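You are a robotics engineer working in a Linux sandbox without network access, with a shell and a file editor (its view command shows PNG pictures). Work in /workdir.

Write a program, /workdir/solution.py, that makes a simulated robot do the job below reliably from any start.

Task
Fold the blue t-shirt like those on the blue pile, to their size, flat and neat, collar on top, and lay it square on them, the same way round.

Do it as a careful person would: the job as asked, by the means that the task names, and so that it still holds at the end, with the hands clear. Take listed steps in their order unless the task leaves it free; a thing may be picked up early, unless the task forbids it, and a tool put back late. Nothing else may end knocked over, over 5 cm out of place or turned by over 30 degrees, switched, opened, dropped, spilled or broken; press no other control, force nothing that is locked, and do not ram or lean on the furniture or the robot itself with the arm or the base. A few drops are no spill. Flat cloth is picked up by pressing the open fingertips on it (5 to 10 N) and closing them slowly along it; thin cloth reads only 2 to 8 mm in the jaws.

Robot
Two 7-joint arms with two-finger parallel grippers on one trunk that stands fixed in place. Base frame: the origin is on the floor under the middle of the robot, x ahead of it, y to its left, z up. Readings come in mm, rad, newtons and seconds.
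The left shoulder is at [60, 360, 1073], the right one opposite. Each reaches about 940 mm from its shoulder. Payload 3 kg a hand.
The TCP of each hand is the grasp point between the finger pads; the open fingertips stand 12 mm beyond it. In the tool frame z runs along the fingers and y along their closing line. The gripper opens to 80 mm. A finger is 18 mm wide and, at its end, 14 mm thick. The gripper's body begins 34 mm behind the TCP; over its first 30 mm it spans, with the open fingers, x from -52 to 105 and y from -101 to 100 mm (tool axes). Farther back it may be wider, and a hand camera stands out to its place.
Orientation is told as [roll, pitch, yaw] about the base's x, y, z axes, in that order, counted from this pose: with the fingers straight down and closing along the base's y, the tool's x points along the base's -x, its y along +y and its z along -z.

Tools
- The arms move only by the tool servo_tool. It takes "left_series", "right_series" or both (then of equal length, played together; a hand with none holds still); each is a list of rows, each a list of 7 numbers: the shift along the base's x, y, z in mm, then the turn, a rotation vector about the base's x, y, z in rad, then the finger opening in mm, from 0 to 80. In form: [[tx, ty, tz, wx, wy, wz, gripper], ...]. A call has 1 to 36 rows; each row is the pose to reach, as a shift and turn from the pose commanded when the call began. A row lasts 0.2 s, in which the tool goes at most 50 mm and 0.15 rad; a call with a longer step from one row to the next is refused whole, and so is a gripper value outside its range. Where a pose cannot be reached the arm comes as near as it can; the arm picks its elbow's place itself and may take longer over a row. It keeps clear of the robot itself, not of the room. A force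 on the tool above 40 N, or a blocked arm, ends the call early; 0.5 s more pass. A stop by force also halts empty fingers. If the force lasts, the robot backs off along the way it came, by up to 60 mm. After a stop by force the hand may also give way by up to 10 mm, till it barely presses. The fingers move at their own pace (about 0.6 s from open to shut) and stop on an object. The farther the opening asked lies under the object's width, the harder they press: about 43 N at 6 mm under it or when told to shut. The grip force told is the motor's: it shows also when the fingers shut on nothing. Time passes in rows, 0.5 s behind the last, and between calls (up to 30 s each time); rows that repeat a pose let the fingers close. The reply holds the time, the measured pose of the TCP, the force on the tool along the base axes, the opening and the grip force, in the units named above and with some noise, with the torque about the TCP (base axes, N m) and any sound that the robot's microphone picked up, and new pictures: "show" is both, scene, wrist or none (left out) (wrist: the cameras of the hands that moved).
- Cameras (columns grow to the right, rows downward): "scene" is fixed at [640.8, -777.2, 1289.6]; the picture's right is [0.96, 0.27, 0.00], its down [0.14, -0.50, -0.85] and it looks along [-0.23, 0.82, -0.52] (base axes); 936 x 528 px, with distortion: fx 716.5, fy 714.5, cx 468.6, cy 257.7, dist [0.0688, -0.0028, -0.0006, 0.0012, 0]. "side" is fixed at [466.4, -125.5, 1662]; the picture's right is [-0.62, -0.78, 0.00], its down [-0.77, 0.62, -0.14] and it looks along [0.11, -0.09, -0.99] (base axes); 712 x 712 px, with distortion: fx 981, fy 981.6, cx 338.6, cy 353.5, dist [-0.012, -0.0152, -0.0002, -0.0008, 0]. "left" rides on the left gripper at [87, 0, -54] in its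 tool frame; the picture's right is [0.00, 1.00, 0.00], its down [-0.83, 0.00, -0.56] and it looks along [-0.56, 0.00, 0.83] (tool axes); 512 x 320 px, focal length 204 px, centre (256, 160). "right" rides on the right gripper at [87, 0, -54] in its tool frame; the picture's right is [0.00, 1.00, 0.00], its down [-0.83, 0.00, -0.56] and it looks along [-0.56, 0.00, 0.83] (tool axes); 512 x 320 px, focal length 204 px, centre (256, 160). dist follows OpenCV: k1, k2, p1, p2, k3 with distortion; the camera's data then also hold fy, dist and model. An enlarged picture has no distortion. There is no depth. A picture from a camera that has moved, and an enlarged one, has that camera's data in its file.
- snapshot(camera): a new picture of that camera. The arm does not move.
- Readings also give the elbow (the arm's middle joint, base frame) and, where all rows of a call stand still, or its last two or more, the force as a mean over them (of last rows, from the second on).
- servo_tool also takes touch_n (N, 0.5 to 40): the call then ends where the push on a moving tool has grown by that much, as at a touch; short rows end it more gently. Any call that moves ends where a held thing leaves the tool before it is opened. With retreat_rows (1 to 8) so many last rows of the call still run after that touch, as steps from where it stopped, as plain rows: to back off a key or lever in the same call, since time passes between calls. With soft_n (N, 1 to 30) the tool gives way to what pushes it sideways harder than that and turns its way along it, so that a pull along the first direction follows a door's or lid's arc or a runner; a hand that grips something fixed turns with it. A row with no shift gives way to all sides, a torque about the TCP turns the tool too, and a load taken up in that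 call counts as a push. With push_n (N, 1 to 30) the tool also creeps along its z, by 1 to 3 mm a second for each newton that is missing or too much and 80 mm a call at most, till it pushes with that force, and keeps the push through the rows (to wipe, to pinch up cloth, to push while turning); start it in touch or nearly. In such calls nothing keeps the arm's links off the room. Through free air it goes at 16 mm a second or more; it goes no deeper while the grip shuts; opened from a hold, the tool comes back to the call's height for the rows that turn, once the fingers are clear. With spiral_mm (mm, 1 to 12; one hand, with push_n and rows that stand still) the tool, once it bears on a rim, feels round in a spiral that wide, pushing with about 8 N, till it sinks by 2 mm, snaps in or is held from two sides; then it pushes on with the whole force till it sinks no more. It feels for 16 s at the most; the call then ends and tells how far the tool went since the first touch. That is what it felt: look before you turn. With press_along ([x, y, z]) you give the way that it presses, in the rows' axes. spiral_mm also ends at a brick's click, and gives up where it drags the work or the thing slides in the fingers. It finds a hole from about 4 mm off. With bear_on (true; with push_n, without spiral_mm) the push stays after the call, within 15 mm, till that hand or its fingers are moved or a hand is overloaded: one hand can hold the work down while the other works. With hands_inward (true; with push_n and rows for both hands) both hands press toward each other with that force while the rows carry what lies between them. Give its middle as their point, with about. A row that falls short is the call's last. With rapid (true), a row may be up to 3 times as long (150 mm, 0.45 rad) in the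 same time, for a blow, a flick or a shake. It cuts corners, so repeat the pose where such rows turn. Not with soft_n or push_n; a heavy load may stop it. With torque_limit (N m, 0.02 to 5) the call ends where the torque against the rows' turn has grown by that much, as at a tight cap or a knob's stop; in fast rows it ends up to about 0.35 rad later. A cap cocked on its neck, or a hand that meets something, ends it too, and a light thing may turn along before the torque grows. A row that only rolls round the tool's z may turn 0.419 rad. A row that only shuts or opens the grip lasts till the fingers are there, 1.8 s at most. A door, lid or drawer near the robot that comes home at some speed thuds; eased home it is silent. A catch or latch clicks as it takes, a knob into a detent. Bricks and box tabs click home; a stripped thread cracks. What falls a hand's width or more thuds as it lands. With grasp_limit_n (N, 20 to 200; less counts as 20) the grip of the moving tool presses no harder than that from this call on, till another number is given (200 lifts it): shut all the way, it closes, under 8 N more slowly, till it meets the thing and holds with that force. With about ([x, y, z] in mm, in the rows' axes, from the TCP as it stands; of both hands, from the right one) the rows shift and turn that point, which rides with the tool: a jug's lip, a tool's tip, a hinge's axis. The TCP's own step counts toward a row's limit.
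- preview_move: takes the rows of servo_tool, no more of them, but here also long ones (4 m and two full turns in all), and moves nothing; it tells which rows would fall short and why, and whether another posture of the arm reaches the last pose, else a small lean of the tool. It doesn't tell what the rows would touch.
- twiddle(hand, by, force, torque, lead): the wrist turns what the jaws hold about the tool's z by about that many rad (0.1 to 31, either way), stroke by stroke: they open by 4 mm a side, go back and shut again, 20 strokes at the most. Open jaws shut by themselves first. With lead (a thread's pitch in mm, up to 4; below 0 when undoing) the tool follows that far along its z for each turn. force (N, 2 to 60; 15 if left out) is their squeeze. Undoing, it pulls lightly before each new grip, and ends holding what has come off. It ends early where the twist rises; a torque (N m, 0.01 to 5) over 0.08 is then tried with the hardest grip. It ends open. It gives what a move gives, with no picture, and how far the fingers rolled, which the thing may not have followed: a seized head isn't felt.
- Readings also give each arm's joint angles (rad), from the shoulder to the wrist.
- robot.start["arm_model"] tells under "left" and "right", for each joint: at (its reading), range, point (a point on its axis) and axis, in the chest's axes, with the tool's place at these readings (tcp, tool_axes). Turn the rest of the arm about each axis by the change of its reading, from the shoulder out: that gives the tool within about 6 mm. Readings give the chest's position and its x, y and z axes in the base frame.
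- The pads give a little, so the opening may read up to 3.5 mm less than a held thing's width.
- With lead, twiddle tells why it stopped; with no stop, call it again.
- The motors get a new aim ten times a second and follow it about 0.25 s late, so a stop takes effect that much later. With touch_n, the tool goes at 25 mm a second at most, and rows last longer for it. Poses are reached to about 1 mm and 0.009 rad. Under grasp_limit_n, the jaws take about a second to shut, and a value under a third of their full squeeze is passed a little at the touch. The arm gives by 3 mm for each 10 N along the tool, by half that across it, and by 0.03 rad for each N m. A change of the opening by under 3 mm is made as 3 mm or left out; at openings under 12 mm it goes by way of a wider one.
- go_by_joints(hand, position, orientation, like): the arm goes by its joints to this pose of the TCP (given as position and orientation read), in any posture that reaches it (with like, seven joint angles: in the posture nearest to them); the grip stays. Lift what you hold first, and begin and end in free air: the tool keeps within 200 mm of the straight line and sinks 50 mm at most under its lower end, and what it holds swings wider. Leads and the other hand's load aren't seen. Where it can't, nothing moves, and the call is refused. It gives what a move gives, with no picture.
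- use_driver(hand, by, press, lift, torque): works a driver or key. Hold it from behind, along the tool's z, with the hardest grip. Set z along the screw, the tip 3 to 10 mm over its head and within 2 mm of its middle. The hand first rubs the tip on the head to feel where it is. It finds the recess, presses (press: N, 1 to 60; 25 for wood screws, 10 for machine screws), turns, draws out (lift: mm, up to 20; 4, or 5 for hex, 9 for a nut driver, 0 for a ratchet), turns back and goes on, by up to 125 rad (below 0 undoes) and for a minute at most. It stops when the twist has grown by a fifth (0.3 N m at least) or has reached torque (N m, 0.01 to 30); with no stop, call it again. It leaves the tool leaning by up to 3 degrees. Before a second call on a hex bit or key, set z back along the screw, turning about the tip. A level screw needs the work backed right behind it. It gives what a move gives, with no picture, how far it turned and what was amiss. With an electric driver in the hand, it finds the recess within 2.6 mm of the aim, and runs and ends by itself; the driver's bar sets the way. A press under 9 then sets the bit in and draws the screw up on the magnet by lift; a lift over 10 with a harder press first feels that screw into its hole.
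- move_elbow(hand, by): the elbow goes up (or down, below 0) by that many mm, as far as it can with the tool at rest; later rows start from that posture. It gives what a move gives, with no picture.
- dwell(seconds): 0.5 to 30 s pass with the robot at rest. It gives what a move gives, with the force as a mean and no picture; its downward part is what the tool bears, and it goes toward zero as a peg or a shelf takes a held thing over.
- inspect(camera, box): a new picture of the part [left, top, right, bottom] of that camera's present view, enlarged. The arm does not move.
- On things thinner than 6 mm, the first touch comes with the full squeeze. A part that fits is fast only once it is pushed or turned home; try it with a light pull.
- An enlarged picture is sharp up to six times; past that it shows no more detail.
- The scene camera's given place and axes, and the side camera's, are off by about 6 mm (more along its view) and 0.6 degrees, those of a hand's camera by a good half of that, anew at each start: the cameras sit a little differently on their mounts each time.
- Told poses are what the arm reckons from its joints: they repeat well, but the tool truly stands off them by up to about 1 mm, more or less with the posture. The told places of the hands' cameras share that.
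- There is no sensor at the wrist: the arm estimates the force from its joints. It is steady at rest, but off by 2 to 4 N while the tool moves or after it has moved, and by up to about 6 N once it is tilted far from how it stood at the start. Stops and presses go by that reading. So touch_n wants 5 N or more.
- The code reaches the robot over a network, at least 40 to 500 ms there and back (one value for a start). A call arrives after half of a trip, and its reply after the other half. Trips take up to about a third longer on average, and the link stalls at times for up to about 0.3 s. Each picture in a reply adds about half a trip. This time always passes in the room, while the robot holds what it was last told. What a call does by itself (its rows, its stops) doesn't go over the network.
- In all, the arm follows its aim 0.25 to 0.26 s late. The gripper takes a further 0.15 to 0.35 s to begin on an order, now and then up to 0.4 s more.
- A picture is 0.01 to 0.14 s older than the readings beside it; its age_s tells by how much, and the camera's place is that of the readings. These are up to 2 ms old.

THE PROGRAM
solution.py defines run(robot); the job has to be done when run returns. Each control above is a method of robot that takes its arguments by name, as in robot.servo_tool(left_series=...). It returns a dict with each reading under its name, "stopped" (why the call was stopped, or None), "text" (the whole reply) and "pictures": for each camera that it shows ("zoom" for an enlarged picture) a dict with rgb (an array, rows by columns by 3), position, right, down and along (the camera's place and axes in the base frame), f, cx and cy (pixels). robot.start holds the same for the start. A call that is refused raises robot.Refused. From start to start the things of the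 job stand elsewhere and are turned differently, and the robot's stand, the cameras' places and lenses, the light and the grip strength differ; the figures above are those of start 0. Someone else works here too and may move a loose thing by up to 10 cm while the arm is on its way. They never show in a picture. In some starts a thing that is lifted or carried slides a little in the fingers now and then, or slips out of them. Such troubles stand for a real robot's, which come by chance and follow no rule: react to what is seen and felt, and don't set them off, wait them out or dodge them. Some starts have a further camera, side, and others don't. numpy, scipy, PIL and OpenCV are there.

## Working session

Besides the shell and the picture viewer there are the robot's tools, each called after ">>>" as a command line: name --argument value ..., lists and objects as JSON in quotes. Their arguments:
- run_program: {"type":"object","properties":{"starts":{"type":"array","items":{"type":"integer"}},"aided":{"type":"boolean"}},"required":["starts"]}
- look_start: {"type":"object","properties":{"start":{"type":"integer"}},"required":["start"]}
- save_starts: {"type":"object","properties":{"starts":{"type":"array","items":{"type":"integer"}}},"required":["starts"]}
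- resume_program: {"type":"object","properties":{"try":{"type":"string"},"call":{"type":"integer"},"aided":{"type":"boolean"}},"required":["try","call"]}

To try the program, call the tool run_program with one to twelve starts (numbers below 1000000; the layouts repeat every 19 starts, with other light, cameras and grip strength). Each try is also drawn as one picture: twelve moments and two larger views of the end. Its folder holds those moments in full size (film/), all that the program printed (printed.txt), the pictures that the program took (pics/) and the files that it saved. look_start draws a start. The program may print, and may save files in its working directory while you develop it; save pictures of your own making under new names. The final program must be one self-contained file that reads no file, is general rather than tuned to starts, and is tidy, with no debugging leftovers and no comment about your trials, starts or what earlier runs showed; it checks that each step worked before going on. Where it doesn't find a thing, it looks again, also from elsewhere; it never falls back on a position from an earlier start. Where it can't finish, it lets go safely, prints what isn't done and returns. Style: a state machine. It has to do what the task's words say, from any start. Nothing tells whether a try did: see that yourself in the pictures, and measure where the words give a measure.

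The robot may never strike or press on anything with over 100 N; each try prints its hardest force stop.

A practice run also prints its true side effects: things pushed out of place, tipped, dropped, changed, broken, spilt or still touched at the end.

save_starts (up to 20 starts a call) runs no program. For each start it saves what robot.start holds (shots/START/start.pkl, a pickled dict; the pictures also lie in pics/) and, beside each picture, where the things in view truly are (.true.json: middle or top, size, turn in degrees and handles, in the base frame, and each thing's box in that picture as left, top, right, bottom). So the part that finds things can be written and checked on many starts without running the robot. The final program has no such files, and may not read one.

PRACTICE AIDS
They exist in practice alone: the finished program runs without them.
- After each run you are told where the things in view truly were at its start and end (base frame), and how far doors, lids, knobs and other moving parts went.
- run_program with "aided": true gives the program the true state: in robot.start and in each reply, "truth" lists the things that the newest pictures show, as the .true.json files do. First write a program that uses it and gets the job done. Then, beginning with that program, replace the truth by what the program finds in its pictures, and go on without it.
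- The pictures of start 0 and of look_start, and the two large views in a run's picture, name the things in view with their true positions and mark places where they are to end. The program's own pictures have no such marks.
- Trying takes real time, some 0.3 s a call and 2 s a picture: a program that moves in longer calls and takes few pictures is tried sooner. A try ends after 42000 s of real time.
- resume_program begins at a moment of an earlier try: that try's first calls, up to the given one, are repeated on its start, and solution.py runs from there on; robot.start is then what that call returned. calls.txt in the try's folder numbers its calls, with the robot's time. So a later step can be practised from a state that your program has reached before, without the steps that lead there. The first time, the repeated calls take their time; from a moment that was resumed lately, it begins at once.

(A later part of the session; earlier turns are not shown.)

```bash
cd /workdir && cat dev/e_job.py
```

```text
# ---------------------------------------------------------------- the job

TOUCH = 13.0  # height of the TCP when the fingertips touch
SHIRT_LENGTH = 427.0
HEM_SPAN = 284.0
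NEAREST = 250.0  # cloth hangs no nearer to the robot than this
WORK_DEPTH = 675.0  # of the free room behind the table's edge
CLOSE_LEAN = 0.22
CREEP = 1.5  # per row, where the fingertips may meet the table
GATHER = 50.0  # the opening with which the folded packet is pinched
# Along and up in lengths of the hanging packet, and the part of the hands' lean that is left.
LAYING_PATH = ((1.1, 1.08, 1.0), (0.82, 0.93, 1.0), (0.5, 0.69, 0.6), (0.23, 0.42, 0.2), (0.05, 0.23, 0.0))
MOST_LIFTS = 140


def report(*words):
    print(*words)


def hand_line(left, right):
    """The direction from the right hand's place to the left one's."""
    return np.pi / 2 + wrap(angle(left - right) - np.pi / 2)


def area_points(outline):
    """Points spread over the edge and the inside of an outline."""
    outline = np.asarray(outline, "f4")
    low, high = outline.min(0), outline.max(0)
    grid = np.mgrid[low[0]:high[0]:35, low[1]:high[1]:35].reshape(2, -1).T
    inner = [p for p in grid if cv2.pointPolygonTest(outline, tuple(p), True) > 15]
    return np.vstack([resample(outline, 25)[0], *inner])


def trapezium(near, near_half, far, far_half):
    return area_points([[near, -near_half], [far, -far_half], [far, far_half], [near, near_half]])


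class Job:
    """The state machine: each state does one step, checks it and returns the next state."""

    def __init__(self, robot):
        self.robot, self.arms = robot, Arms(robot)
        self.holding, self.twist = set(), {}
        self.lifts = self.misses = self.ropes = self.spreads = self.hem_lays = self.folds = 0
        self.table = self.pile = self.pile_top = None
        self.shirt = self.grip = self.axis = self.spot = self.packet = None
        self.clutter = self.room = None
        self.pile_moved = False

    # ------------------------------------------------------------ looking

    def go(self, goals):
        """Take hands to their poses; one that is idle and empty goes aside."""
        aside = {h: parked(h) for h in HANDS if h not in self.holding}
        level = self.table + 160 if self.table else max(self.arms.pose[h][2] for h in HANDS)
        if self.arms.travel({**aside, **goals}, level):
            return True
        self.arms.travel(aside, level)
        return self.arms.travel({**aside, **goals}, level)

    def snapshot(self, hand):
        picture = self.robot.snapshot(camera=hand)["pictures"][hand]
        return {**picture, "rgb": picture["rgb"][:FINGERS_ROW]}

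    def photograph(self, hand, eye, zooms=ZOOMS):
        """Pictures with the hand's camera looking straight down from eye."""
        pose = np.array([0, 0, 0, -SIDE[hand] * np.pi, 0.55, 0, 80])
        pose[:3] = eye - tool_axes(pose) @ CAMERA
        other = balls(OTHER[hand], self.arms.pose[OTHER[hand]])
        while self.holding and gap(balls(hand, pose), other) < 50 and abs(pose[1] - eye[1]) < 250:
            pose[1] += 25 * SIDE[hand]
        self.go({hand: pose})
        return [self.snapshot(hand)] + [self.robot.inspect(camera=hand, box=box)["pictures"]["zoom"] for box in zooms]

    def look(self, hand="right", above=3.0, over=None):
        """See the work place anew with a free hand's camera, and find the shirt in it."""
        x, y = (max(self.edge + 120, 430), self.middle[1] + 50 * len(self.holding)) if over is None else over
        for eye in ([x, y], [x - 90, y - 100], [x + 100, y + 200]):
            view = View(self.photograph(hand, at(eye, self.table + (540 if self.holding else 580))), self.table + above)
            top = view.shown_at(self.pile.outline(), self.pile_top)
            pile = filled(cv2.convexHull(np.vstack([self.pile.outline(), top]).astype("f4"))[:, 0])
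            in_place = grown(view.blue | view.yellow | ~view.seen, 25)[filled(top)].mean() > 0.96
            self.pile_moved = not (self.holding or in_place)
            cloth = blobs(view.blue & ~grown(pile, 10) & self.worktop, 4000)
            if cloth:
                self.shirt = Patch(view, cloth[0])
                if not self.holding:
                    self.map_clutter(view, self.shirt.mask)
                return self.shirt
        self.shirt = None
        return None

    def map_clutter(self, view, shirt):
        """Note what else stands on the table, and how much room is left round it."""
        things = view.seen & ~view.green & ~view.grey & ~grown(shirt, 8) & (GRID[..., 0] > self.edge + 15)
        self.clutter = self.clutter & ~(view.seen & ~grown(shirt, 8))
        for thing in blobs(things, 150):
            self.clutter |= thing
        taken = self.clutter | filled(self.pile.outline()) | (~self.worktop & (GRID[..., 0] > self.edge))
        self.room = CELL * (ndi.distance_transform_edt(~taken) - ndi.distance_transform_edt(taken))

    def heights(self, points):
        """How high things may stand at these places."""
        own = self.pile.own(points[:, :2]) - [self.pile.length / 2, 0]
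        on_pile = np.all(np.abs(own) < [self.pile.length / 2 + 15, self.pile.width / 2 + 15], axis=1)
        return np.where(on_pile, self.pile_top + 5, self.table + 55 * self.clutter[cell(points)])

    def find_spot(self, footprint, reaches, directions, inside, least=0.0):
        """The frame in which a footprint keeps clearest of other things and within the arms' reach.

        reaches holds (hand, point, farthest); the points inside have to be well on the table,
        and at least that far ahead of the robot.
        """
        origins = GRID[::7, ::7].reshape(-1, 2)
        origins = origins[(np.abs(origins[:, 0] - self.edge - 130) < 150)
                          & (np.abs(origins[:, 1] - self.middle[1]) < 400)]
        best = (np.inf, None)
        for direction in directions:
            places = origins[:, None] + footprint @ turn(direction).T
            cost = np.sum(np.clip(20 - self.room[cell(places)], 0, None) ** 2, 1) / 60
            cost += np.sum(np.clip(self.edge + 20 - places[..., 0], 0, None), 1) / 15
            cost += 40 * abs(direction - np.mean(directions))
            nearest = origins[:, 0] + np.min(np.asarray(inside) @ turn(direction)[0])
            cost += 30 * np.clip(max(self.edge + 35, least) - nearest, 0, None) + 0.7 * (origins[:, 0] - self.edge)
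            for hand, point, farthest in reaches:
                away = np.linalg.norm(origins + turn(direction) @ point - shoulder(hand)[:2], axis=1)
                cost += 2 * np.clip(away - farthest, 0, None) + 0.5 * np.clip(330 - away, 0, None)
                cost += 0.1 * np.clip(away - farthest + 80, 0, None)
            if cost.min() < best[0]:
                best = (cost.min(), Frame(origins[np.argmin(cost)], direction))
        return best[1]

    # ------------------------------------------------------------ handling

    def plan(self, grips, slack=np.pi / 2, base=None):
        """(cost, poses) for pinching at {hand: (place, yaw)}, or None."""
        z = (base or self.table) + TOUCH + 2
        return plan_pinch({h: (at(xy, z), yaw) for h, (xy, yaw) in grips.items()}, slack, self.heights,
                          {h: self.arms.pose[h] for h in self.holding})

    def plan_pair(self, left, right, slack=np.pi / 2, base=None):
        """A pinch with both hands, each closing across the line between them."""
        line = hand_line(left, right)
        if not -0.5 < line < np.pi + 0.2 or min(left[0], right[0]) < self.edge + 12:
            return None
        plan = self.plan({"left": (left, line - np.pi), "right": (right, line)}, slack, base)
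        lifted = plan and {h: pose + 110 * np.eye(7)[2] for h, pose in plan[1].items()}
        return plan if plan and arms_gap(lifted) > 5 else None

    def pinch(self, poses, opening=36.0):
        """Press the open fingertips on the cloth and close them; True if every hand has cloth."""
        arms = self.arms
        self.lifts += 1
        self.misses += 1
        high = {h: np.r_[pose[:2], pose[2] + 110, pose[3:6], opening] for h, pose in poses.items()}
        if not (self.go(high) and arms.move({h: {"z": poses[h][2] + 65} for h in poses})):
            return False
        for hand, pose in poses.items():
            for _ in range(2):
                arms.move({hand: {"z": pose[2] + 7}, "step": 10}, {hand: {"z": pose[2] - 4}, "step": CREEP}, touch_n=5)
                if arms.pose[hand][2] < pose[2] + 30:
                    break
        still = {h: {} for h in poses}
        shut = {h: {"grip": 0} for h in poses}
        touched = {h: arms.pose[h][2] for h in poses}
        if not arms.move({**still, "rows": 4}, {**shut, "rows": 5}, {**still, "rows": 2}, push_n=7):
            arms.move({h: {"z": min(arms.pose[h][2], touched[h] - 2)} for h in poses}, {**still, "rows": 4})
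        self.holding |= set(poses)
        line = hand_line(arms.place("left"), arms.place("right"))
        self.twist.update({h: arms.pose[h][3] - line for h in poses})
        if self.has_cloth(poses):
            self.misses = 0
        return not self.misses

    def has_cloth(self, hands):
        return all(self.arms.width(h) > 0.6 for h in hands)

    def carry(self, *legs, **options):
        """Move with cloth in the fingers; True if it is still there."""
        return self.arms.move(*legs, **options) and self.has_cloth(self.holding)

    def let_go(self, hands, opening=30.0):
        hands = list(hands)
        self.holding -= set(hands)
        if hands:
            self.arms.move({**{h: {"grip": opening} for h in hands}, "rows": 1},
                           {**{h: {} for h in hands}, "rows": 3},
                           {**{h: {"z": self.arms.pose[h][2] + 60} for h in hands}, "step": 25})

    def pair_leg(self, middle, line, span, z, **options):
        """A leg that has the hands span apart on a line; close together, their wrists lean apart."""
        return {**{h: {"p": at(middle + SIDE[h] * span / 2 * heading(line), z), "yaw": line + self.twist[h],
                       "lean": -SIDE[h] * heading(line) * CLOSE_LEAN * (span < 200)} for h in HANDS}, **options}

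    def close_pair(self, frame, span):
        """Poses for pinching close together, on either side of a frame's origin."""
        line = frame.direction + np.pi / 2
        return {h: within_reach(h, np.array([*frame.place([0, SIDE[h] * span / 2]), self.table + TOUCH + 2,
                                             line - np.pi * (h == "left"),
                                             *(-SIDE[h] * CLOSE_LEAN * heading(line)), 40.0])) for h in HANDS}

    def above_things(self, legs):
        """The legs, raised where the hands would come down on the table, the pile or the clutter."""
        for k, leg in enumerate(legs):
            for hand, rows in self.arms.rows(legs[:k + 1]).items():
                for pose in rows[-2:] if hand in leg and "p" in leg[hand] else ():
                    deep = sunk(pose - 8 * np.eye(7)[2], np.vstack([FINGERTIPS * [2, 1, 1], UNDERSIDE]), self.heights)
                    leg[hand]["p"] = at(leg[hand]["p"], max(leg[hand]["p"][2], pose[2] + deep if deep else 0))
        return legs

    @staticmethod
    def farthest(leg):
        return max(dist(leg[h]["p"][:2], shoulder(h)[:2]) for h in HANDS)

    def span(self):
        return dist(self.arms.place("left")[:2], self.arms.place("right")[:2])

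    def hang(self, over, aim, height, span):
        """Lift the cloth with both hands till it hangs over a place, the hands on the line aim."""
        arms = self.arms
        left, right = arms.place("left")[:2], arms.place("right")[:2]
        middle, apart, line = (left + right) / 2, dist(left, right), hand_line(left, right)
        ways, low = [], min(arms.pose[h][2] for h in HANDS)
        for twist in (self.twist, {"left": -np.pi, "right": 0.0}):
            for rise in ([0.6, 0.9, 1, 1, 1], [0.25, 0.35, 0.55, 0.85, 1], [0.2, 0.2, 0.25, 0.4, 1]):
                self.twist = twist
                legs = [{h: {"z": max(arms.pose[h][2], self.table + 100)} for h in HANDS}]
                for t, part in zip(np.linspace(0, 1, 5), rise):
                    legs.append(self.pair_leg(middle + (over - middle) * t, line + (aim - line) * t,
                                              apart + (span - apart) * t, max(self.table + height * part, low)))
                    for h in HANDS:
                        legs[-1][h]["lean"] = arms.pose[h][4:6] * min(1.0, 2 - 2 * part)
                ways.append((min(arms.clearance(legs), 20), legs, twist))
        clear, legs, self.twist = max(ways, key=lambda way: way[0])
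        return clear > -10 and self.carry(*legs)

    def lay(self, spot, aim, depth, span, far):
        """Touch the hanging cloth down that far along a spot, and draw it out to the spot's origin.

        An end that comes to the table's edge is then set back from it.
        """
        def leg(along, height, **options):
            return self.pair_leg(spot.place([along, 0]), aim, span, self.table + height, **options)

        while far > 220 and self.farthest(leg(far, 0)) > 905:
            far -= 10
        steep, back = min(depth - 35, far - 20), max(0.0, self.edge + 50 - spot.origin[0])
        return self.carry(*self.above_things([
            leg(far, depth + 50), leg(far, depth + 50, rows=3), leg(far - 10, depth, step=30),
            leg(far - 55, steep, step=30), leg(90, 105, step=35), leg(30, 50, step=35), leg(0, 30, step=20),
            leg(back / 2, 30 + back / 4, step=20), leg(back, 25, step=20)]))

    def spread_spot(self, span, depth):
        ends = [[0, span / 2], [0, -span / 2]]
        reaches = [("left", ends[0], 820), ("right", ends[1], 820), ("left", [depth, span / 2], 900),
                   ("right", [depth, -span / 2], 900), ("left", [330, 145], 840), ("right", [330, -145], 840)]
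        shape = [[-15, span / 2], [-15, -span / 2], [100, -175], [depth, -175], [depth, 175], [100, 175]]
        return self.find_spot(area_points(shape), reaches, np.linspace(-0.2, 0.3, 6), np.add(ends, [60, 0]), NEAREST + 80)

    # ------------------------------------------------------------ states

    def survey(self):
        """Find the mat, the table's height and its edge."""
        z = min(self.arms.pose[h][2] for h in HANDS)
        for x, y in ((430, -20), (650, 150), (650, -250)):
            pictures = [self.photograph("right", np.array([x, y - shift, 1340.0]), ())[0] for shift in (0, 220)]
            rows, columns = cell([[x + 380, y + 150], [x + 50, y - 370]])
            rough = level_of(pictures, GRID[rows[0]:rows[1], columns[0]:columns[1]], np.arange(z - 550, z - 50, 5.0))
            view = View(pictures, rough)
            mats = blobs(ndi.binary_closing(view.green, iterations=3), 60000)
            if not mats:
                continue
            low, high = np.percentile(GRID[mats[0]], [0.2, 99.8], axis=0)
            bare = np.minimum(ndi.distance_transform_edt(mats[0]) * CELL, 90)
            away = np.linalg.norm(GRID - shoulder("right")[:2], axis=2)
            spot = GRID[np.unravel_index(np.argmax(bare - np.abs(away - 600) / 8), bare.shape)]
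            self.table = rough
            self.table = self.feel("right", spot, rough + 45, rough - 30)
            if self.table is not None:
                self.edge, self.middle = low[0] - 22, (low + high) / 2 + [0, 130]
                self.worktop = np.all((GRID > low - [150, 0]) & (GRID < high + [80, 330]), axis=2)
                self.clutter = np.zeros_like(self.worktop)
                self.arms.bound = self.edge + WORK_DEPTH
                return self.find_pile
        report("Not done: the table's mat was not found.")
        return None

    def feel(self, hand, place, highest, lowest):
        """The height of the surface at a place, by touch; None if nothing is met."""
        pose = within_reach(hand, np.array([*place, highest + TOUCH, -SIDE[hand] * 1.7, 0, 0, 20]))
        self.go({hand: pose + [0, 0, 100, 0, 0, 0, 0]})
        self.arms.move({hand: aim_at(pose)})
        self.arms.move({hand: {"z": lowest + TOUCH}, "step": CREEP}, touch_n=6)
        return self.arms.place(hand)[2] - TOUCH if self.arms.now["stopped"] else None

    def pile_pictures(self, near):
        return self.photograph("left", at([max(near[0] - 20, 400), near[1]], self.table + 540))

    def measure_pile(self, pictures, top):
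        """The pile's rectangle, from its fold toward its collar; None if nothing like it shows."""
        view = View(pictures, top - 8)
        found = []
        parts = [part for cloth in blobs(view.blue, 20000) for part in lobes(view.with_print(cloth), 70)]
        for cloth in (blob for part in parts for blob in blobs(part & view.blue, 15000)):
            patch = Patch(view, cloth)
            if patch.gear is not None:
                box = cv2.boxPoints(cv2.minAreaRect(patch.points.astype("f4")))
                long_side = max(box[1] - box[0], box[2] - box[1], key=np.linalg.norm)
                pile = Oblong(patch, angle(long_side * np.sign(long_side @ (patch.centre - patch.gear))))
                if pile.fill > 0.85 and 1.05 < pile.length / pile.width < 1.45:
                    found.append(pile)
        if self.pile:
            found = [pile for pile in found if dist(pile.middle(), self.pile.middle()) < 140]
        return max(found, key=lambda pile: pile.fill, default=None)

    def find_pile(self):
        """Tell the pile from the crumpled shirt by its straight sides, and feel its height."""
        for shift in (300, 100, 500, -100):
            eye = [self.edge + 200, min(self.middle[1] + shift, 350)]
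            pile = self.measure_pile(self.pile_pictures(eye), self.table + 40)
            if not pile:
                continue
            pictures = self.pile_pictures(pile.middle())
            top = self.feel("left", pile.middle(), self.table + 85, self.table + 8)
            pile = top and self.measure_pile(pictures, top)
            if pile:
                self.pile, self.pile_top = pile, top
                return self.assess
        report("Not done: the pile of folded shirts was not found.")
        return None

    def assess(self):
        """With empty hands, see how the shirt lies and choose the next step."""
        laid_hem = sum(self.arms.place(h)[:2] for h in HANDS) / 2 if self.hem_lays and self.holding else None
        self.let_go(self.holding)
        if self.lifts > MOST_LIFTS:
            report("Not done: the shirt could not be spread, folded and laid on the pile.")
            return None
        if not self.look():
            return self.clear_pile
        if self.pile_moved:
            self.lifts += 1
            return self.find_pile
        hem = find_hem(self.shirt, laid_hem)
        state = hem is not None and self.choose_by_hem(hem)
        if not state and self.shirt.area > 60000 and self.spreads < 6:
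            state = self.choose_pair()
        return state or self.hang_by_corner

    def choose_by_hem(self, hem):
        """The next step for a shirt whose hem shows, or None."""
        direction = angle(hem[0] - hem[1]) - np.pi / 2
        frame = Frame(hem.mean(0) - SHIRT_LENGTH * heading(direction), direction)
        if self.shirt.gear is None and abs(wrap(direction)) < 0.7 and self.lies_flat(frame):
            self.folds = 0
            return self.fold_sides
        if self.hem_lays > 2:
            return None
        depth = P("hem", 12) + 7 * (self.misses % 3)
        places = [self.shirt.inside_edge(tip - 16 * side * heading(direction + np.pi / 2) + 8 * heading(direction), 0)
                  - depth * heading(direction) for side, tip in zip((1, -1), hem)]
        plan = self.plan_pair(*places) or self.plan_pair(*places[::-1])
        self.grip = plan and plan[1]
        return plan and self.hang_by_hem

    def lies_flat(self, frame):
        """Find the shirt's axis, from its collar; True if the outline is that of an open shirt."""
        fit, neck = find_neck(self.shirt, frame)
        axis = Frame(neck, angle(frame.place([SHIRT_LENGTH, 0]) - neck))
        own = axis.own(self.shirt.edge)
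        bands = [own[np.abs(own[:, 0] - along) < 20, 1] for along in (120, 250, 340)]
        if fit < 0.72 or own[:, 0].max() < 380 or min(map(len, bands)) < 10:
            return False
        self.axis = Frame(neck, axis.direction + (bands[2].max() + bands[2].min()) / 2 / 340)
        return all(np.ptp(band) > 298 and min(band.max(), -band.min()) > 135 for band in bands)

    def corner_places(self):
        """(worth, tip, place to pinch) for the corners of the shirt that lie well on the table."""
        found = []
        for sharpness, tip in self.shirt.corners():
            place = tip + (26 + 14 * (self.misses % 3)) * self.shirt.inward(tip)
            if place[0] > self.edge + 15:
                found.append((sharpness - max(0.0, 40 - self.room[cell(place)]) / 15, tip, place))
        return found

    def choose_pair(self):
        """Choose a corner that hung lowest, a sleeve if possible, and the one farthest from it."""
        corners = self.corner_places()
        lowest = [(worth + tip[0] / 120 - 1.5 * self.shirt.is_plain(tip), tip, place)
                  for worth, tip, place in corners if tip[0] > self.shirt.centre[0] + 40]
        pairs = [(a[0] + b[0] + dist(a[1], b[1]) / 110, a[2], b[2])
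                 for a in lowest for b in corners if dist(a[1], b[1]) > 260 and b[1][0] < a[1][0]]
        for _, a, b in sorted(pairs, key=lambda pair: -pair[0])[:5]:
            plan = self.plan_pair(a, b) or self.plan_pair(b, a)
            if plan:
                self.grip = plan[1]
                return self.spread
        return None

    def best_corner(self, hand, merit):
        """Poses for pinching the corner of most merit that the hand can get at."""
        best = (-np.inf, None)
        for worth, tip, place in self.corner_places():
            if all(dist(tip, self.arms.place(h)[:2]) > 140 for h in self.holding):
                plan = self.plan({hand: (place, yaw_to_face(hand, place - tip))})
                if plan:
                    best = max(best, (worth + merit(tip) - 0.03 * plan[0], plan[1]), key=lambda item: item[0])
        return best[1]

    def hang_by_corner(self):
        """Begin anew from a corner in the right hand."""
        self.ropes = 2 if self.shirt.area < 60000 else 1 + self.lifts % 2
        self.spreads = self.hem_lays = 0
        self.grip = self.best_corner("right", lambda tip: 0.0)
        return self.draw_out

    def draw_out(self):
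        """Hang the shirt from the right hand and draw it out on the table like a rope."""
        if not (self.grip and self.pinch(self.grip, 44)):
            self.lifts += not self.grip
            return self.assess
        self.ropes -= 1
        reaches = [("right", [410, 0], 850), ("left", [410, 0], 790), ("right", [0, 0], 780)]
        spot = self.find_spot(trapezium(-30, 50, 440, 100), reaches, np.linspace(0.5, 1.3, 9), [[-20, 50]])

        def leg(along, height, **options):
            return {"right": {"p": at(spot.place([along, 0]), self.table + height), "yaw": spot.direction,
                              "lean": (0, 0)}, **options}

        if not self.carry({"right": {"z": self.table + 400}}, leg(410, 570), leg(410, 570, rows=2), leg(380, 490),
                          leg(0, 130, step=35)):
            return self.recover
        self.twist["right"] = 0.0
        return self.take_tail

    def take_tail(self):
        """Take the drawn-out shirt by its other end, which is a true corner."""
        if not self.look("left"):
            return self.recover
        held = self.arms.place("right")[:2]
        if self.ropes <= 0 and np.linalg.norm(self.shirt.edge - held, axis=1).max() > 260:
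            self.grip = self.best_corner("left", lambda tip: dist(tip, held) / 150)
            return self.spread
        self.carry({"right": {"z": self.table + 60}})
        self.let_go(["right"], 60)
        self.grip = self.best_corner("right", lambda tip: dist(tip, held) / 150)
        return self.draw_out

    def spread(self):
        """Stretch the shirt between two of its corners and lay it out toward the robot."""
        if not self.grip:
            return self.recover
        if not self.pinch(self.grip, 44):
            self.let_go(self.grip, 44)
            return self.take_tail if self.holding and self.misses < 3 else self.recover
        self.spreads, self.hem_lays = self.spreads + 1, 0
        spot = self.spread_spot(450, 330)
        over, aim = spot.place([230, 0]), spot.direction + np.pi / 2
        if not self.hang(over, aim, 500, np.clip(self.span(), 240, 440)):
            return self.recover
        self.arms.move(self.pair_leg(over, aim, 470, self.table + 500, step=20), touch_n=6)
        span = self.span() - 20
        depth = 330 if span > 400 else 430
        spot = self.spread_spot(span, depth)
        laid = self.has_cloth(HANDS) and self.lay(spot, spot.direction + np.pi / 2, depth, span, depth + 30)
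        return self.assess if laid else self.recover

    def recover(self):
        """After a slip or a stop, put the shirt down on the free part of the mat."""
        kept = [h for h in ("right", "left") if h in self.holding and self.has_cloth([h])][:1]
        self.let_go(self.holding - set(kept), 60)
        self.lifts += 1
        for hand in kept:
            self.go({})
            spot = self.find_spot(trapezium(0, 130, 300, 130), [(hand, [230, 0], 800)], [0.0], [[0, 0]])
            self.arms.move({hand: {"z": self.table + 560}}, {hand: {"p": at(spot.place([230, 0]), self.table + 560)}},
                           {hand: {"p": at(spot.place([70, 0]), self.table + 110)}})
        return self.assess

    def hem_leg(self, along, height, **options):
        return self.pair_leg(self.spot.place([along, 0]), self.spot.direction + np.pi / 2, HEM_SPAN,
                             self.table + height, **options)

    def hang_by_hem(self):
        """Hang the shirt by its hem, lay its chest down, and see which face is up."""
        if not self.pinch(self.grip, 34):
            return self.assess
        self.hem_lays += 1
        reaches = [(h, [SHIRT_LENGTH - 17, HEM_SPAN / 2 * SIDE[h]], 885) for h in HANDS]
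        spot = self.spot = self.find_spot(area_points(OUTLINE), reaches, np.linspace(-0.4, 0.4, 9),
                                          [[50, 70], [50, -70]], NEAREST + 160)
        leg, first = self.hem_leg, max(-45.0, NEAREST - spot.origin[0])
        if not (self.hang(spot.place([130, 0]), spot.direction + np.pi / 2, 500, HEM_SPAN)
                and self.carry(leg(first, 500), leg(first, 500, rows=3), leg(first + 10, 420, step=30),
                               leg(35, 385, step=30), leg(245, 185, step=30))):
            return self.recover
        chest = np.linalg.norm(GRID - spot.place([125, 0]), axis=2) < 90
        for hand in HANDS:
            if blobs(View([self.snapshot(hand)], self.table + 8).yellow & chest, 500):
                return self.lay_sideways
        return self.lay_away

    def lay_away(self):
        """Draw the shirt out away from the robot."""
        end = SHIRT_LENGTH - 10
        legs = [self.hem_leg(end - 55, 66, step=30), self.hem_leg(end, 22, step=20)]
        return self.assess if self.carry(*self.above_things(legs)) else self.recover

    def lay_sideways(self):
        """Lay the hem's corners one behind the other, so that the hands can change places."""
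        ends = [[0, HEM_SPAN / 2], [0, -HEM_SPAN / 2]]
        reaches = [(h, end, 860) for h in HANDS for end in ends]
        spot = self.find_spot(trapezium(-60, 170, 300, 160), reaches, [0.1 - np.pi / 2], ends)
        aim = spot.direction + np.pi / 2
        laid = (self.carry(self.hem_leg(190, 470)) and self.hang(spot.place([150, 0]), aim, 470, HEM_SPAN)
                and self.lay(spot, aim, 410, HEM_SPAN, 270))
        return self.assess if laid else self.recover
```

```bash
cd /workdir && cp -r dev dev_028 && tail -3 solution.py && nproc && free -g
```

```text
        s.arms.move({'left': {'z': pose[2] + 110}}); CUR['last'] = 'press'; s.stack(); LOG('   PRESS', a, I(z - TOUCH - s.pile_top)); s.robot.tr()
STOP = 1; TLIMIT = 7500; MOST_LIFTS = 50; CHECKS = 2
TRIAL = {'slant': [25, 12]}
2
               total        used        free      shared  buff/cache   available
Mem:               3           0           3           0           0           3
Swap:              0           0           0
```

>>> run_program --starts '[95,96,98,99,101,102,104,107,109,110,111,112]' --aided true

```text
start 95: the program ran to its end; ended at 493 s after 157 calls; force stops 2, the hardest at 40 N; side effects: none; picture: runs/028_start95/film.png
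truly, at the start (base frame, mm): blue t-shirt middle [603.0, -240.0, 762.0], its own corners (two of the hem, then the upper outer ends) [[551.0, -262.0, 743.0], [607.0, -234.0, 742.0], [634.0, -303.0, 741.0], [561.0, -124.0, 742.0]], the middle of its top edge [649.0, -206.0, 742.0], 22% lying open; folded blue t-shirt middle [732.0, 40.0, 771.0], turned -88.0 degrees; folded blue t-shirt middle [742.0, 45.0, 750.0], turned -91.0 degrees; yellow cloth middle [706.0, -567.0, 761.0], its own corners [[640.0, -506.0, 741.0], [594.0, -568.0, 761.0], [812.0, -644.0, 743.0], [751.0, -455.0, 743.0]], 24% lying open; blue pilot middle [678.0, 272.0, 758.0], turned -90.0 degrees; wing strut middle [790.0, 275.0, 792.0], turned -90.0 degrees; red pilot middle [538.0, 272.0, 758.0], turned -90.0 degrees; wing strut middle [790.0, 313.0, 792.0], turned -90.0 degrees
truly, at the end (base frame, mm): blue t-shirt middle [509.0, -252.0, 750.0], its own corners (two of the hem, then the upper outer ends) [[469.0, -23.0, 758.0], [501.0, -48.0, 756.0], [626.0, -350.0, 762.0], [652.0, -262.0, 743.0]], the middle of its top edge [501.0, -469.0, 745.0], 43% lying open; black engine middle [503.0, 482.0, 757.0], turned -96.0 degrees

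start 96: the program ran to its end; ended at 550 s after 159 calls; force stops 1, the hardest at 40 N; side effects: none; picture: runs/028_start96/film.png
truly, at the start (base frame, mm): blue t-shirt middle [570.0, -127.0, 762.0], its own corners (two of the hem, then the upper outer ends) [[517.0, -144.0, 743.0], [575.0, -122.0, 742.0], [595.0, -193.0, 741.0], [542.0, -8.0, 741.0]], the middle of its top edge [620.0, -99.0, 742.0], 22% lying open; folded blue t-shirt middle [610.0, 153.0, 771.0], turned -74.0 degrees; yellow cloth middle [605.0, -517.0, 761.0], its own corners [[540.0, -456.0, 741.0], [494.0, -518.0, 761.0], [712.0, -594.0, 743.0], [651.0, -406.0, 743.0]], 24% lying open; folded blue t-shirt middle [620.0, 165.0, 750.0], turned -76.0 degrees; wing strut middle [690.0, 325.0, 792.0], turned -90.0 degrees; blue pilot middle [578.0, 322.0, 758.0], turned -90.0 degrees; wing strut middle [690.0, 363.0, 792.0], turned -90.0 degrees; red pilot middle [438.0, 322.0, 758.0], turned -90.0 degrees
truly, at the end (base frame, mm): blue t-shirt middle [635.0, -176.0, 753.0], its own corners (two of the hem, then the upper outer ends) [[500.0, -412.0, 755.0], [591.0, -223.0, 741.0], [740.0, 37.0, 753.0], [640.0, -186.0, 746.0]], the middle of its top edge [647.0, -43.0, 741.0], 36% lying open; biplane fuselage middle [568.0, 627.0, 812.0], turned -90.0 degrees; black engine middle [403.0, 532.0, 757.0], turned -96.0 degrees; yellow cloth middle [605.0, -517.0, 761.0], its own corners [[540.0, -456.0, 741.0], [494.0, -518.0, 761.0], [712.0, -594.0, 743.0], [651.0, -406.0, 743.0]], 24% lying open

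start 98: the program ran to its end; ended at 518 s after 167 calls; force stops 1, the hardest at 44 N; side effects: none; picture: runs/028_start98/film.png
truly, at the start (base frame, mm): blue t-shirt middle [614.0, -239.0, 762.0], its own corners (two of the hem, then the upper outer ends) [[573.0, -277.0, 743.0], [616.0, -232.0, 742.0], [664.0, -288.0, 741.0], [537.0, -143.0, 741.0]], the middle of its top edge [647.0, -192.0, 742.0], 22% lying open; folded blue t-shirt middle [492.0, 58.0, 771.0], turned -90.0 degrees; folded blue t-shirt middle [502.0, 61.0, 750.0], turned -93.0 degrees; red pilot middle [438.0, 222.0, 758.0], turned -90.0 degrees; blue pilot middle [578.0, 222.0, 758.0], turned -90.0 degrees; yellow cloth middle [606.0, -617.0, 761.0], its own corners [[540.0, -556.0, 741.0], [494.0, -618.0, 761.0], [712.0, -694.0, 743.0], [651.0, -505.0, 743.0]], 24% lying open; wing strut middle [690.0, 225.0, 792.0], turned -90.0 degrees; wing thumb nut middle [508.0, 272.0, 746.0], turned -90.0 degrees; brass sleeve middle [578.0, 282.0, 762.0], turned -90.0 degrees
truly, at the end (base frame, mm): blue t-shirt middle [546.0, -321.0, 756.0], its own corners (two of the hem, then the upper outer ends) [[675.0, -92.0, 742.0], [597.0, -250.0, 742.0], [415.0, -425.0, 741.0], [490.0, -257.0, 742.0]], the middle of its top edge [420.0, -414.0, 752.0], 36% lying open; biplane fuselage middle [568.0, 527.0, 812.0], turned -90.0 degrees; yellow cloth middle [606.0, -617.0, 761.0], its own corners [[540.0, -556.0, 741.0], [494.0, -618.0, 761.0], [712.0, -694.0, 743.0], [651.0, -505.0, 743.0]], 24% lying open; black engine middle [403.0, 432.0, 757.0], turned -96.0 degrees

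start 99: the program ran to its end; ended at 585 s after 193 calls; force stops 0; side effects: none; picture: runs/028_start99/film.png
truly, at the start (base frame, mm): blue t-shirt middle [628.0, -112.0, 762.0], its own corners (two of the hem, then the upper outer ends) [[592.0, -155.0, 743.0], [629.0, -105.0, 742.0], [684.0, -155.0, 741.0], [540.0, -26.0, 741.0]], the middle of its top edge [655.0, -61.0, 742.0], 22% lying open; folded blue t-shirt middle [589.0, 157.0, 771.0], turned -79.0 degrees; folded blue t-shirt middle [600.0, 169.0, 750.0], turned -81.0 degrees; red pilot middle [488.0, 372.0, 758.0], turned -90.0 degrees; blue pilot middle [628.0, 372.0, 758.0], turned -90.0 degrees; yellow cloth middle [656.0, -467.0, 761.0], its own corners [[590.0, -406.0, 741.0], [544.0, -468.0, 761.0], [762.0, -544.0, 743.0], [701.0, -355.0, 743.0]], 24% lying open
truly, at the end (base frame, mm): blue t-shirt middle [607.0, -158.0, 754.0], its own corners (two of the hem, then the upper outer ends) [[473.0, -349.0, 742.0], [552.0, -230.0, 744.0], [764.0, -10.0, 744.0], [624.0, -187.0, 741.0]], the middle of its top edge [696.0, -35.0, 742.0], 41% lying open; black engine middle [453.0, 582.0, 757.0], turned -96.0 degrees; red tail fin middle [478.0, 462.0, 768.0], turned -82.0 degrees; biplane fuselage middle [618.0, 677.0, 812.0], turned -90.0 degrees

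start 101: the program ran to its end; ended at 450 s after 160 calls; force stops 0; side effects: none; picture: runs/028_start101/film.png
truly, at the start (base frame, mm): blue t-shirt middle [505.0, 0.0, 762.0], its own corners (two of the hem, then the upper outer ends) [[450.0, -8.0, 743.0], [510.0, 4.0, 742.0], [519.0, -69.0, 741.0], [495.0, 123.0, 741.0]], the middle of its top edge [559.0, 21.0, 742.0], 22% lying open; yellow cloth middle [556.0, -367.0, 761.0], its own corners [[490.0, -306.0, 741.0], [444.0, -368.0, 761.0], [662.0, -444.0, 743.0], [601.0, -255.0, 743.0]], 24% lying open; folded blue t-shirt middle [579.0, 271.0, 771.0], turned -62.0 degrees; folded blue t-shirt middle [585.0, 276.0, 750.0], turned -64.0 degrees; wing strut middle [640.0, 475.0, 792.0], turned -90.0 degrees; wing strut middle [640.0, 513.0, 792.0], turned -90.0 degrees; blue pilot middle [528.0, 472.0, 758.0], turned -90.0 degrees; wooden propeller middle [594.0, 532.0, 768.0], turned -90.0 degrees; wing strut middle [640.0, 551.0, 792.0], turned -90.0 degrees; strut block middle [618.0, 532.0, 755.0], turned -90.0 degrees; brass sleeve middle [528.0, 532.0, 762.0], turned -90.0 degrees; wing strut middle [640.0, 589.0, 792.0], turned -90.0 degrees
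truly, at the end (base frame, mm): blue t-shirt middle [566.0, 265.0, 794.0], its own corners (two of the hem, then the upper outer ends) [[616.0, 317.0, 795.0], [649.0, 272.0, 794.0], [599.0, 225.0, 791.0], [609.0, 350.0, 787.0]], the middle of its top edge [677.0, 294.0, 783.0], 29% lying open; brass sleeve middle [528.0, 582.0, 762.0], turned -90.0 degrees; brass sleeve middle [528.0, 532.0, 762.0], turned -90.0 degrees; wing thumb nut middle [458.0, 582.0, 746.0], turned -90.0 degrees; red tail fin middle [378.0, 562.0, 768.0], turned -82.0 degrees; wing strut middle [640.0, 589.0, 792.0], turned -90.0 degrees; wooden propeller middle [594.0, 532.0, 768.0], turned -90.0 degrees; wing thumb nut middle [458.0, 522.0, 746.0], turned -90.0 degrees; wing strut middle [640.0, 551.0, 792.0], turned -90.0 degrees; black engine middle [353.0, 682.0, 757.0], turned -96.0 degrees; red pilot middle [388.0, 472.0, 758.0], turned -90.0 degrees; wing strut middle [640.0, 513.0, 792.0], turned -90.0 degrees; blue pilot middle [528.0, 472.0, 758.0], turned -90.0 degrees; biplane fuselage middle [518.0, 777.0, 812.0], turned -90.0 degrees; wing strut middle [640.0, 475.0, 792.0], turned -90.0 degrees

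start 102: the program ran to its end; ended at 520 s after 171 calls; force stops 0; side effects: none; picture: runs/028_start102/film.png
truly, at the start (base frame, mm): blue t-shirt middle [636.0, -189.0, 762.0], its own corners (two of the hem, then the upper outer ends) [[589.0, -219.0, 743.0], [639.0, -182.0, 742.0], [677.0, -245.0, 741.0], [577.0, -81.0, 742.0]], the middle of its top edge [677.0, -147.0, 742.0], 22% lying open; folded blue t-shirt middle [703.0, 115.0, 771.0], turned -75.0 degrees; yellow cloth middle [656.0, -567.0, 761.0], its own corners [[590.0, -506.0, 741.0], [544.0, -568.0, 761.0], [762.0, -644.0, 743.0], [701.0, -455.0, 743.0]], 24% lying open; folded blue t-shirt middle [713.0, 128.0, 750.0], turned -78.0 degrees; blue pilot middle [628.0, 272.0, 758.0], turned -90.0 degrees; red pilot middle [488.0, 272.0, 758.0], turned -90.0 degrees; wing strut middle [740.0, 275.0, 792.0], turned -90.0 degrees; wing strut middle [740.0, 313.0, 792.0], turned -90.0 degrees; brass sleeve middle [628.0, 332.0, 762.0], turned -90.0 degrees; wing thumb nut middle [558.0, 322.0, 746.0], turned -90.0 degrees; wooden propeller middle [694.0, 332.0, 768.0], turned -90.0 degrees
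truly, at the end (base frame, mm): blue t-shirt middle [691.0, 114.0, 794.0], its own corners (two of the hem, then the upper outer ends) [[758.0, 144.0, 790.0], [771.0, 97.0, 793.0], [712.0, 107.0, 786.0], [691.0, 146.0, 790.0]], the middle of its top edge [800.0, 141.0, 783.0], 30% lying open; black engine middle [453.0, 482.0, 757.0], turned -96.0 degrees; biplane fuselage middle [618.0, 577.0, 812.0], turned -90.0 degrees

start 104: the program ran to its end; ended at 570 s after 199 calls; force stops 0; side effects: none; picture: runs/028_start104/film.png
truly, at the start (base frame, mm): blue t-shirt middle [538.0, 11.0, 762.0], its own corners (two of the hem, then the upper outer ends) [[488.0, -14.0, 743.0], [542.0, 17.0, 742.0], [573.0, -50.0, 741.0], [490.0, 125.0, 742.0]], the middle of its top edge [583.0, 48.0, 742.0], 22% lying open; folded blue t-shirt middle [628.0, 299.0, 771.0], turned -63.0 degrees; folded blue t-shirt middle [635.0, 304.0, 750.0], turned -66.0 degrees; yellow cloth middle [605.0, -317.0, 761.0], its own corners [[540.0, -256.0, 741.0], [494.0, -318.0, 761.0], [712.0, -394.0, 743.0], [651.0, -205.0, 743.0]], 24% lying open; red pilot middle [438.0, 522.0, 758.0], turned -90.0 degrees; blue pilot middle [578.0, 522.0, 758.0], turned -90.0 degrees; wing strut middle [690.0, 525.0, 792.0], turned -90.0 degrees; wing thumb nut middle [508.0, 572.0, 746.0], turned -90.0 degrees
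truly, at the end (base frame, mm): blue t-shirt middle [758.0, -14.0, 756.0], its own corners (two of the hem, then the upper outer ends) [[827.0, 7.0, 749.0], [834.0, -47.0, 747.0], [753.0, -63.0, 759.0], [750.0, 31.0, 750.0]], the middle of its top edge [866.0, -12.0, 743.0], 26% lying open; black engine middle [403.0, 732.0, 757.0], turned -96.0 degrees

start 107: the program ran to its end; ended at 477 s after 178 calls; force stops 0; side effects: none; picture: runs/028_start107/film.png
truly, at the start (base frame, mm): blue t-shirt middle [718.0, -219.0, 762.0], its own corners (two of the hem, then the upper outer ends) [[664.0, -232.0, 743.0], [723.0, -214.0, 742.0], [738.0, -286.0, 741.0], [696.0, -98.0, 742.0]], the middle of its top edge [769.0, -193.0, 742.0], 22% lying open; folded blue t-shirt middle [743.0, 155.0, 771.0], turned -65.0 degrees; folded blue t-shirt middle [750.0, 161.0, 750.0], turned -68.0 degrees; yellow cloth middle [756.0, -517.0, 761.0], its own corners [[690.0, -456.0, 741.0], [644.0, -518.0, 761.0], [862.0, -594.0, 743.0], [801.0, -405.0, 743.0]], 24% lying open; red pilot middle [588.0, 322.0, 758.0], turned -90.0 degrees; blue pilot middle [728.0, 322.0, 758.0], turned -90.0 degrees; wing thumb nut middle [658.0, 372.0, 746.0], turned -90.0 degrees; wing strut middle [840.0, 325.0, 792.0], turned -90.0 degrees; brass sleeve middle [728.0, 382.0, 762.0], turned -90.0 degrees
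truly, at the end (base frame, mm): blue t-shirt middle [610.0, -275.0, 759.0], its own corners (two of the hem, then the upper outer ends) [[617.0, -65.0, 744.0], [695.0, -192.0, 743.0], [566.0, -363.0, 758.0], [694.0, -213.0, 754.0]], the middle of its top edge [593.0, -417.0, 791.0], 33% lying open; black engine middle [553.0, 532.0, 757.0], turned -96.0 degrees

start 109: the program ran to its end; ended at 523 s after 179 calls; force stops 0; side effects: none; picture: runs/028_start109/film.png
truly, at the start (base frame, mm): blue t-shirt middle [475.0, 61.0, 762.0], its own corners (two of the hem, then the upper outer ends) [[426.0, 36.0, 743.0], [479.0, 67.0, 742.0], [511.0, 1.0, 741.0], [426.0, 174.0, 741.0]], the middle of its top edge [519.0, 98.0, 742.0], 22% lying open; folded blue t-shirt middle [386.0, 326.0, 771.0], turned -98.0 degrees; folded blue t-shirt middle [396.0, 322.0, 750.0], turned -101.0 degrees; wing strut middle [590.0, 525.0, 792.0], turned -90.0 degrees; wing strut middle [590.0, 563.0, 792.0], turned -90.0 degrees; blue pilot middle [478.0, 522.0, 758.0], turned -90.0 degrees; yellow cloth middle [505.0, -317.0, 761.0], its own corners [[440.0, -256.0, 741.0], [394.0, -318.0, 761.0], [612.0, -394.0, 743.0], [551.0, -205.0, 743.0]], 24% lying open; wooden propeller middle [544.0, 582.0, 768.0], turned -90.0 degrees; wing strut middle [590.0, 601.0, 792.0], turned -90.0 degrees; strut block middle [568.0, 582.0, 755.0], turned -90.0 degrees; brass sleeve middle [478.0, 582.0, 762.0], turned -90.0 degrees; red pilot middle [338.0, 522.0, 758.0], turned -90.0 degrees; wing strut middle [590.0, 639.0, 792.0], turned -90.0 degrees; wing thumb nut middle [408.0, 572.0, 746.0], turned -90.0 degrees
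truly, at the end (base frame, mm): blue t-shirt middle [380.0, 331.0, 795.0], its own corners (two of the hem, then the upper outer ends) [[475.0, 382.0, 790.0], [466.0, 291.0, 791.0], [403.0, 285.0, 794.0], [396.0, 370.0, 786.0]], the middle of its top edge [485.0, 338.0, 784.0], 28% lying open; wing strut middle [590.0, 601.0, 792.0], turned -90.0 degrees; wooden propeller middle [544.0, 582.0, 768.0], turned -90.0 degrees; wing strut middle [590.0, 563.0, 792.0], turned -90.0 degrees; wing strut middle [590.0, 639.0, 792.0], turned -90.0 degrees; brass sleeve middle [478.0, 582.0, 762.0], turned -90.0 degrees; brass sleeve middle [478.0, 632.0, 762.0], turned -90.0 degrees; wing strut middle [590.0, 525.0, 792.0], turned -90.0 degrees; blue pilot middle [478.0, 522.0, 758.0], turned -90.0 degrees; wing thumb nut middle [408.0, 572.0, 746.0], turned -90.0 degrees; wing thumb nut middle [408.0, 632.0, 746.0], turned -90.0 degrees; red tail fin middle [328.0, 612.0, 768.0], turned -82.0 degrees; red pilot middle [338.0, 522.0, 758.0], turned -90.0 degrees; strut block middle [568.0, 582.0, 755.0], turned -90.0 degrees

start 110: the program ran to its end; ended at 529 s after 156 calls; force stops 0; side effects: none; picture: runs/028_start110/film.png
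truly, at the start (base frame, mm): blue t-shirt middle [469.0, 26.0, 762.0], its own corners (two of the hem, then the upper outer ends) [[428.0, -12.0, 743.0], [471.0, 33.0, 742.0], [520.0, -22.0, 741.0], [390.0, 121.0, 741.0]], the middle of its top edge [501.0, 74.0, 742.0], 22% lying open; yellow cloth middle [505.0, -317.0, 761.0], its own corners [[440.0, -256.0, 741.0], [394.0, -318.0, 761.0], [612.0, -394.0, 743.0], [551.0, -206.0, 743.0]], 24% lying open; folded blue t-shirt middle [473.0, 300.0, 771.0], turned -90.0 degrees; folded blue t-shirt middle [483.0, 303.0, 750.0], turned -93.0 degrees; wing strut middle [590.0, 525.0, 792.0], turned -90.0 degrees; wing strut middle [590.0, 563.0, 792.0], turned -90.0 degrees; blue pilot middle [478.0, 522.0, 758.0], turned -90.0 degrees
truly, at the end (base frame, mm): blue t-shirt middle [418.0, -57.0, 758.0], its own corners (two of the hem, then the upper outer ends) [[545.0, 119.0, 745.0], [514.0, -24.0, 742.0], [356.0, -153.0, 741.0], [495.0, -69.0, 771.0]], the middle of its top edge [343.0, -161.0, 746.0], 34% lying open; wing strut middle [590.0, 601.0, 792.0], turned -90.0 degrees; wooden propeller middle [544.0, 582.0, 768.0], turned -90.0 degrees; wing strut middle [590.0, 563.0, 792.0], turned -90.0 degrees; wing strut middle [590.0, 639.0, 792.0], turned -90.0 degrees; brass sleeve middle [478.0, 582.0, 762.0], turned -90.0 degrees; brass sleeve middle [478.0, 632.0, 762.0], turned -90.0 degrees; wing strut middle [590.0, 525.0, 792.0], turned -90.0 degrees; blue pilot middle [478.0, 522.0, 758.0], turned -90.0 degrees; wing thumb nut middle [408.0, 572.0, 746.0], turned -90.0 degrees; wing thumb nut middle [408.0, 632.0, 746.0], turned -90.0 degrees; red tail fin middle [328.0, 612.0, 768.0], turned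 -82.0 degrees; red pilot middle [338.0, 522.0, 758.0], turned -90.0 degrees; strut block middle [568.0, 582.0, 755.0], turned -90.0 degrees

start 111: the program ran to its end; ended at 622 s after 175 calls; force stops 2, the hardest at 46 N; side effects: none; picture: runs/028_start111/film.png
truly, at the start (base frame, mm): blue t-shirt middle [583.0, -279.0, 762.0], its own corners (two of the hem, then the upper outer ends) [[536.0, -308.0, 743.0], [586.0, -272.0, 742.0], [624.0, -336.0, 741.0], [525.0, -170.0, 742.0]], the middle of its top edge [624.0, -238.0, 742.0], 22% lying open; folded blue t-shirt middle [534.0, -9.0, 771.0], turned -112.0 degrees; folded blue t-shirt middle [544.0, -5.0, 750.0], turned -115.0 degrees; yellow cloth middle [606.0, -667.0, 761.0], its own corners [[540.0, -606.0, 741.0], [494.0, -668.0, 761.0], [712.0, -744.0, 743.0], [651.0, -555.0, 743.0]], 24% lying open; red pilot middle [438.0, 172.0, 758.0], turned -90.0 degrees; blue pilot middle [578.0, 172.0, 758.0], turned -90.0 degrees; wing strut middle [690.0, 175.0, 792.0], turned -90.0 degrees; wing thumb nut middle [508.0, 222.0, 746.0], turned -90.0 degrees; brass sleeve middle [578.0, 232.0, 762.0], turned -90.0 degrees; wing strut middle [690.0, 213.0, 792.0], turned -90.0 degrees; wooden propeller middle [644.0, 232.0, 768.0], turned -90.0 degrees
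truly, at the end (base frame, mm): blue t-shirt middle [519.0, -269.0, 748.0], its own corners (two of the hem, then the upper outer ends) [[677.0, -440.0, 744.0], [513.0, -500.0, 749.0], [576.0, -232.0, 749.0], [661.0, -108.0, 765.0]], the middle of its top edge [415.0, -106.0, 742.0], 59% lying open; biplane fuselage middle [568.0, 477.0, 812.0], turned -90.0 degrees; yellow cloth middle [606.0, -667.0, 760.0], its own corners [[540.0, -606.0, 741.0], [494.0, -668.0, 761.0], [712.0, -744.0, 743.0], [652.0, -556.0, 742.0]], 24% lying open

start 112: the program ran to its end; ended at 577 s after 176 calls; force stops 0; side effects: none; picture: runs/028_start112/film.png
truly, at the start (base frame, mm): blue t-shirt middle [636.0, -92.0, 762.0], its own corners (two of the hem, then the upper outer ends) [[583.0, -108.0, 743.0], [641.0, -87.0, 742.0], [660.0, -158.0, 741.0], [609.0, 28.0, 741.0]], the middle of its top edge [687.0, -64.0, 742.0], 22% lying open; folded blue t-shirt middle [743.0, 128.0, 771.0], turned -81.0 degrees; folded blue t-shirt middle [754.0, 139.0, 750.0], turned -84.0 degrees; red pilot middle [538.0, 372.0, 758.0], turned -90.0 degrees; blue pilot middle [678.0, 372.0, 758.0], turned -90.0 degrees; yellow cloth middle [706.0, -467.0, 761.0], its own corners [[640.0, -406.0, 741.0], [594.0, -468.0, 761.0], [812.0, -544.0, 743.0], [751.0, -355.0, 743.0]], 24% lying open; wing thumb nut middle [608.0, 422.0, 746.0], turned -90.0 degrees; wing strut middle [790.0, 375.0, 792.0], turned -90.0 degrees; brass sleeve middle [678.0, 432.0, 762.0], turned -90.0 degrees; wooden propeller middle [744.0, 432.0, 768.0], turned -90.0 degrees; wing strut middle [790.0, 413.0, 792.0], turned -90.0 degrees; red tail fin middle [528.0, 462.0, 768.0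], turned -82.0 degrees; wing thumb nut middle [608.0, 482.0, 746.0], turned -90.0 degrees; brass sleeve middle [678.0, 482.0, 762.0], turned -90.0 degrees; strut block middle [768.0, 432.0, 755.0], turned -90.0 degrees; wing strut middle [790.0, 451.0, 792.0], turned -90.0 degrees
truly, at the end (base frame, mm): blue t-shirt middle [668.0, -151.0, 748.0], its own corners (two of the hem, then the upper outer ends) [[868.0, -64.0, 748.0], [857.0, -233.0, 767.0], [597.0, -187.0, 750.0], [591.0, -96.0, 763.0]], the middle of its top edge [477.0, -135.0, 742.0], 51% lying open; black engine middle [503.0, 582.0, 757.0], turned -96.0 degrees; red tail fin middle [528.0, 462.0, 768.0], turned -82.0 degrees
```

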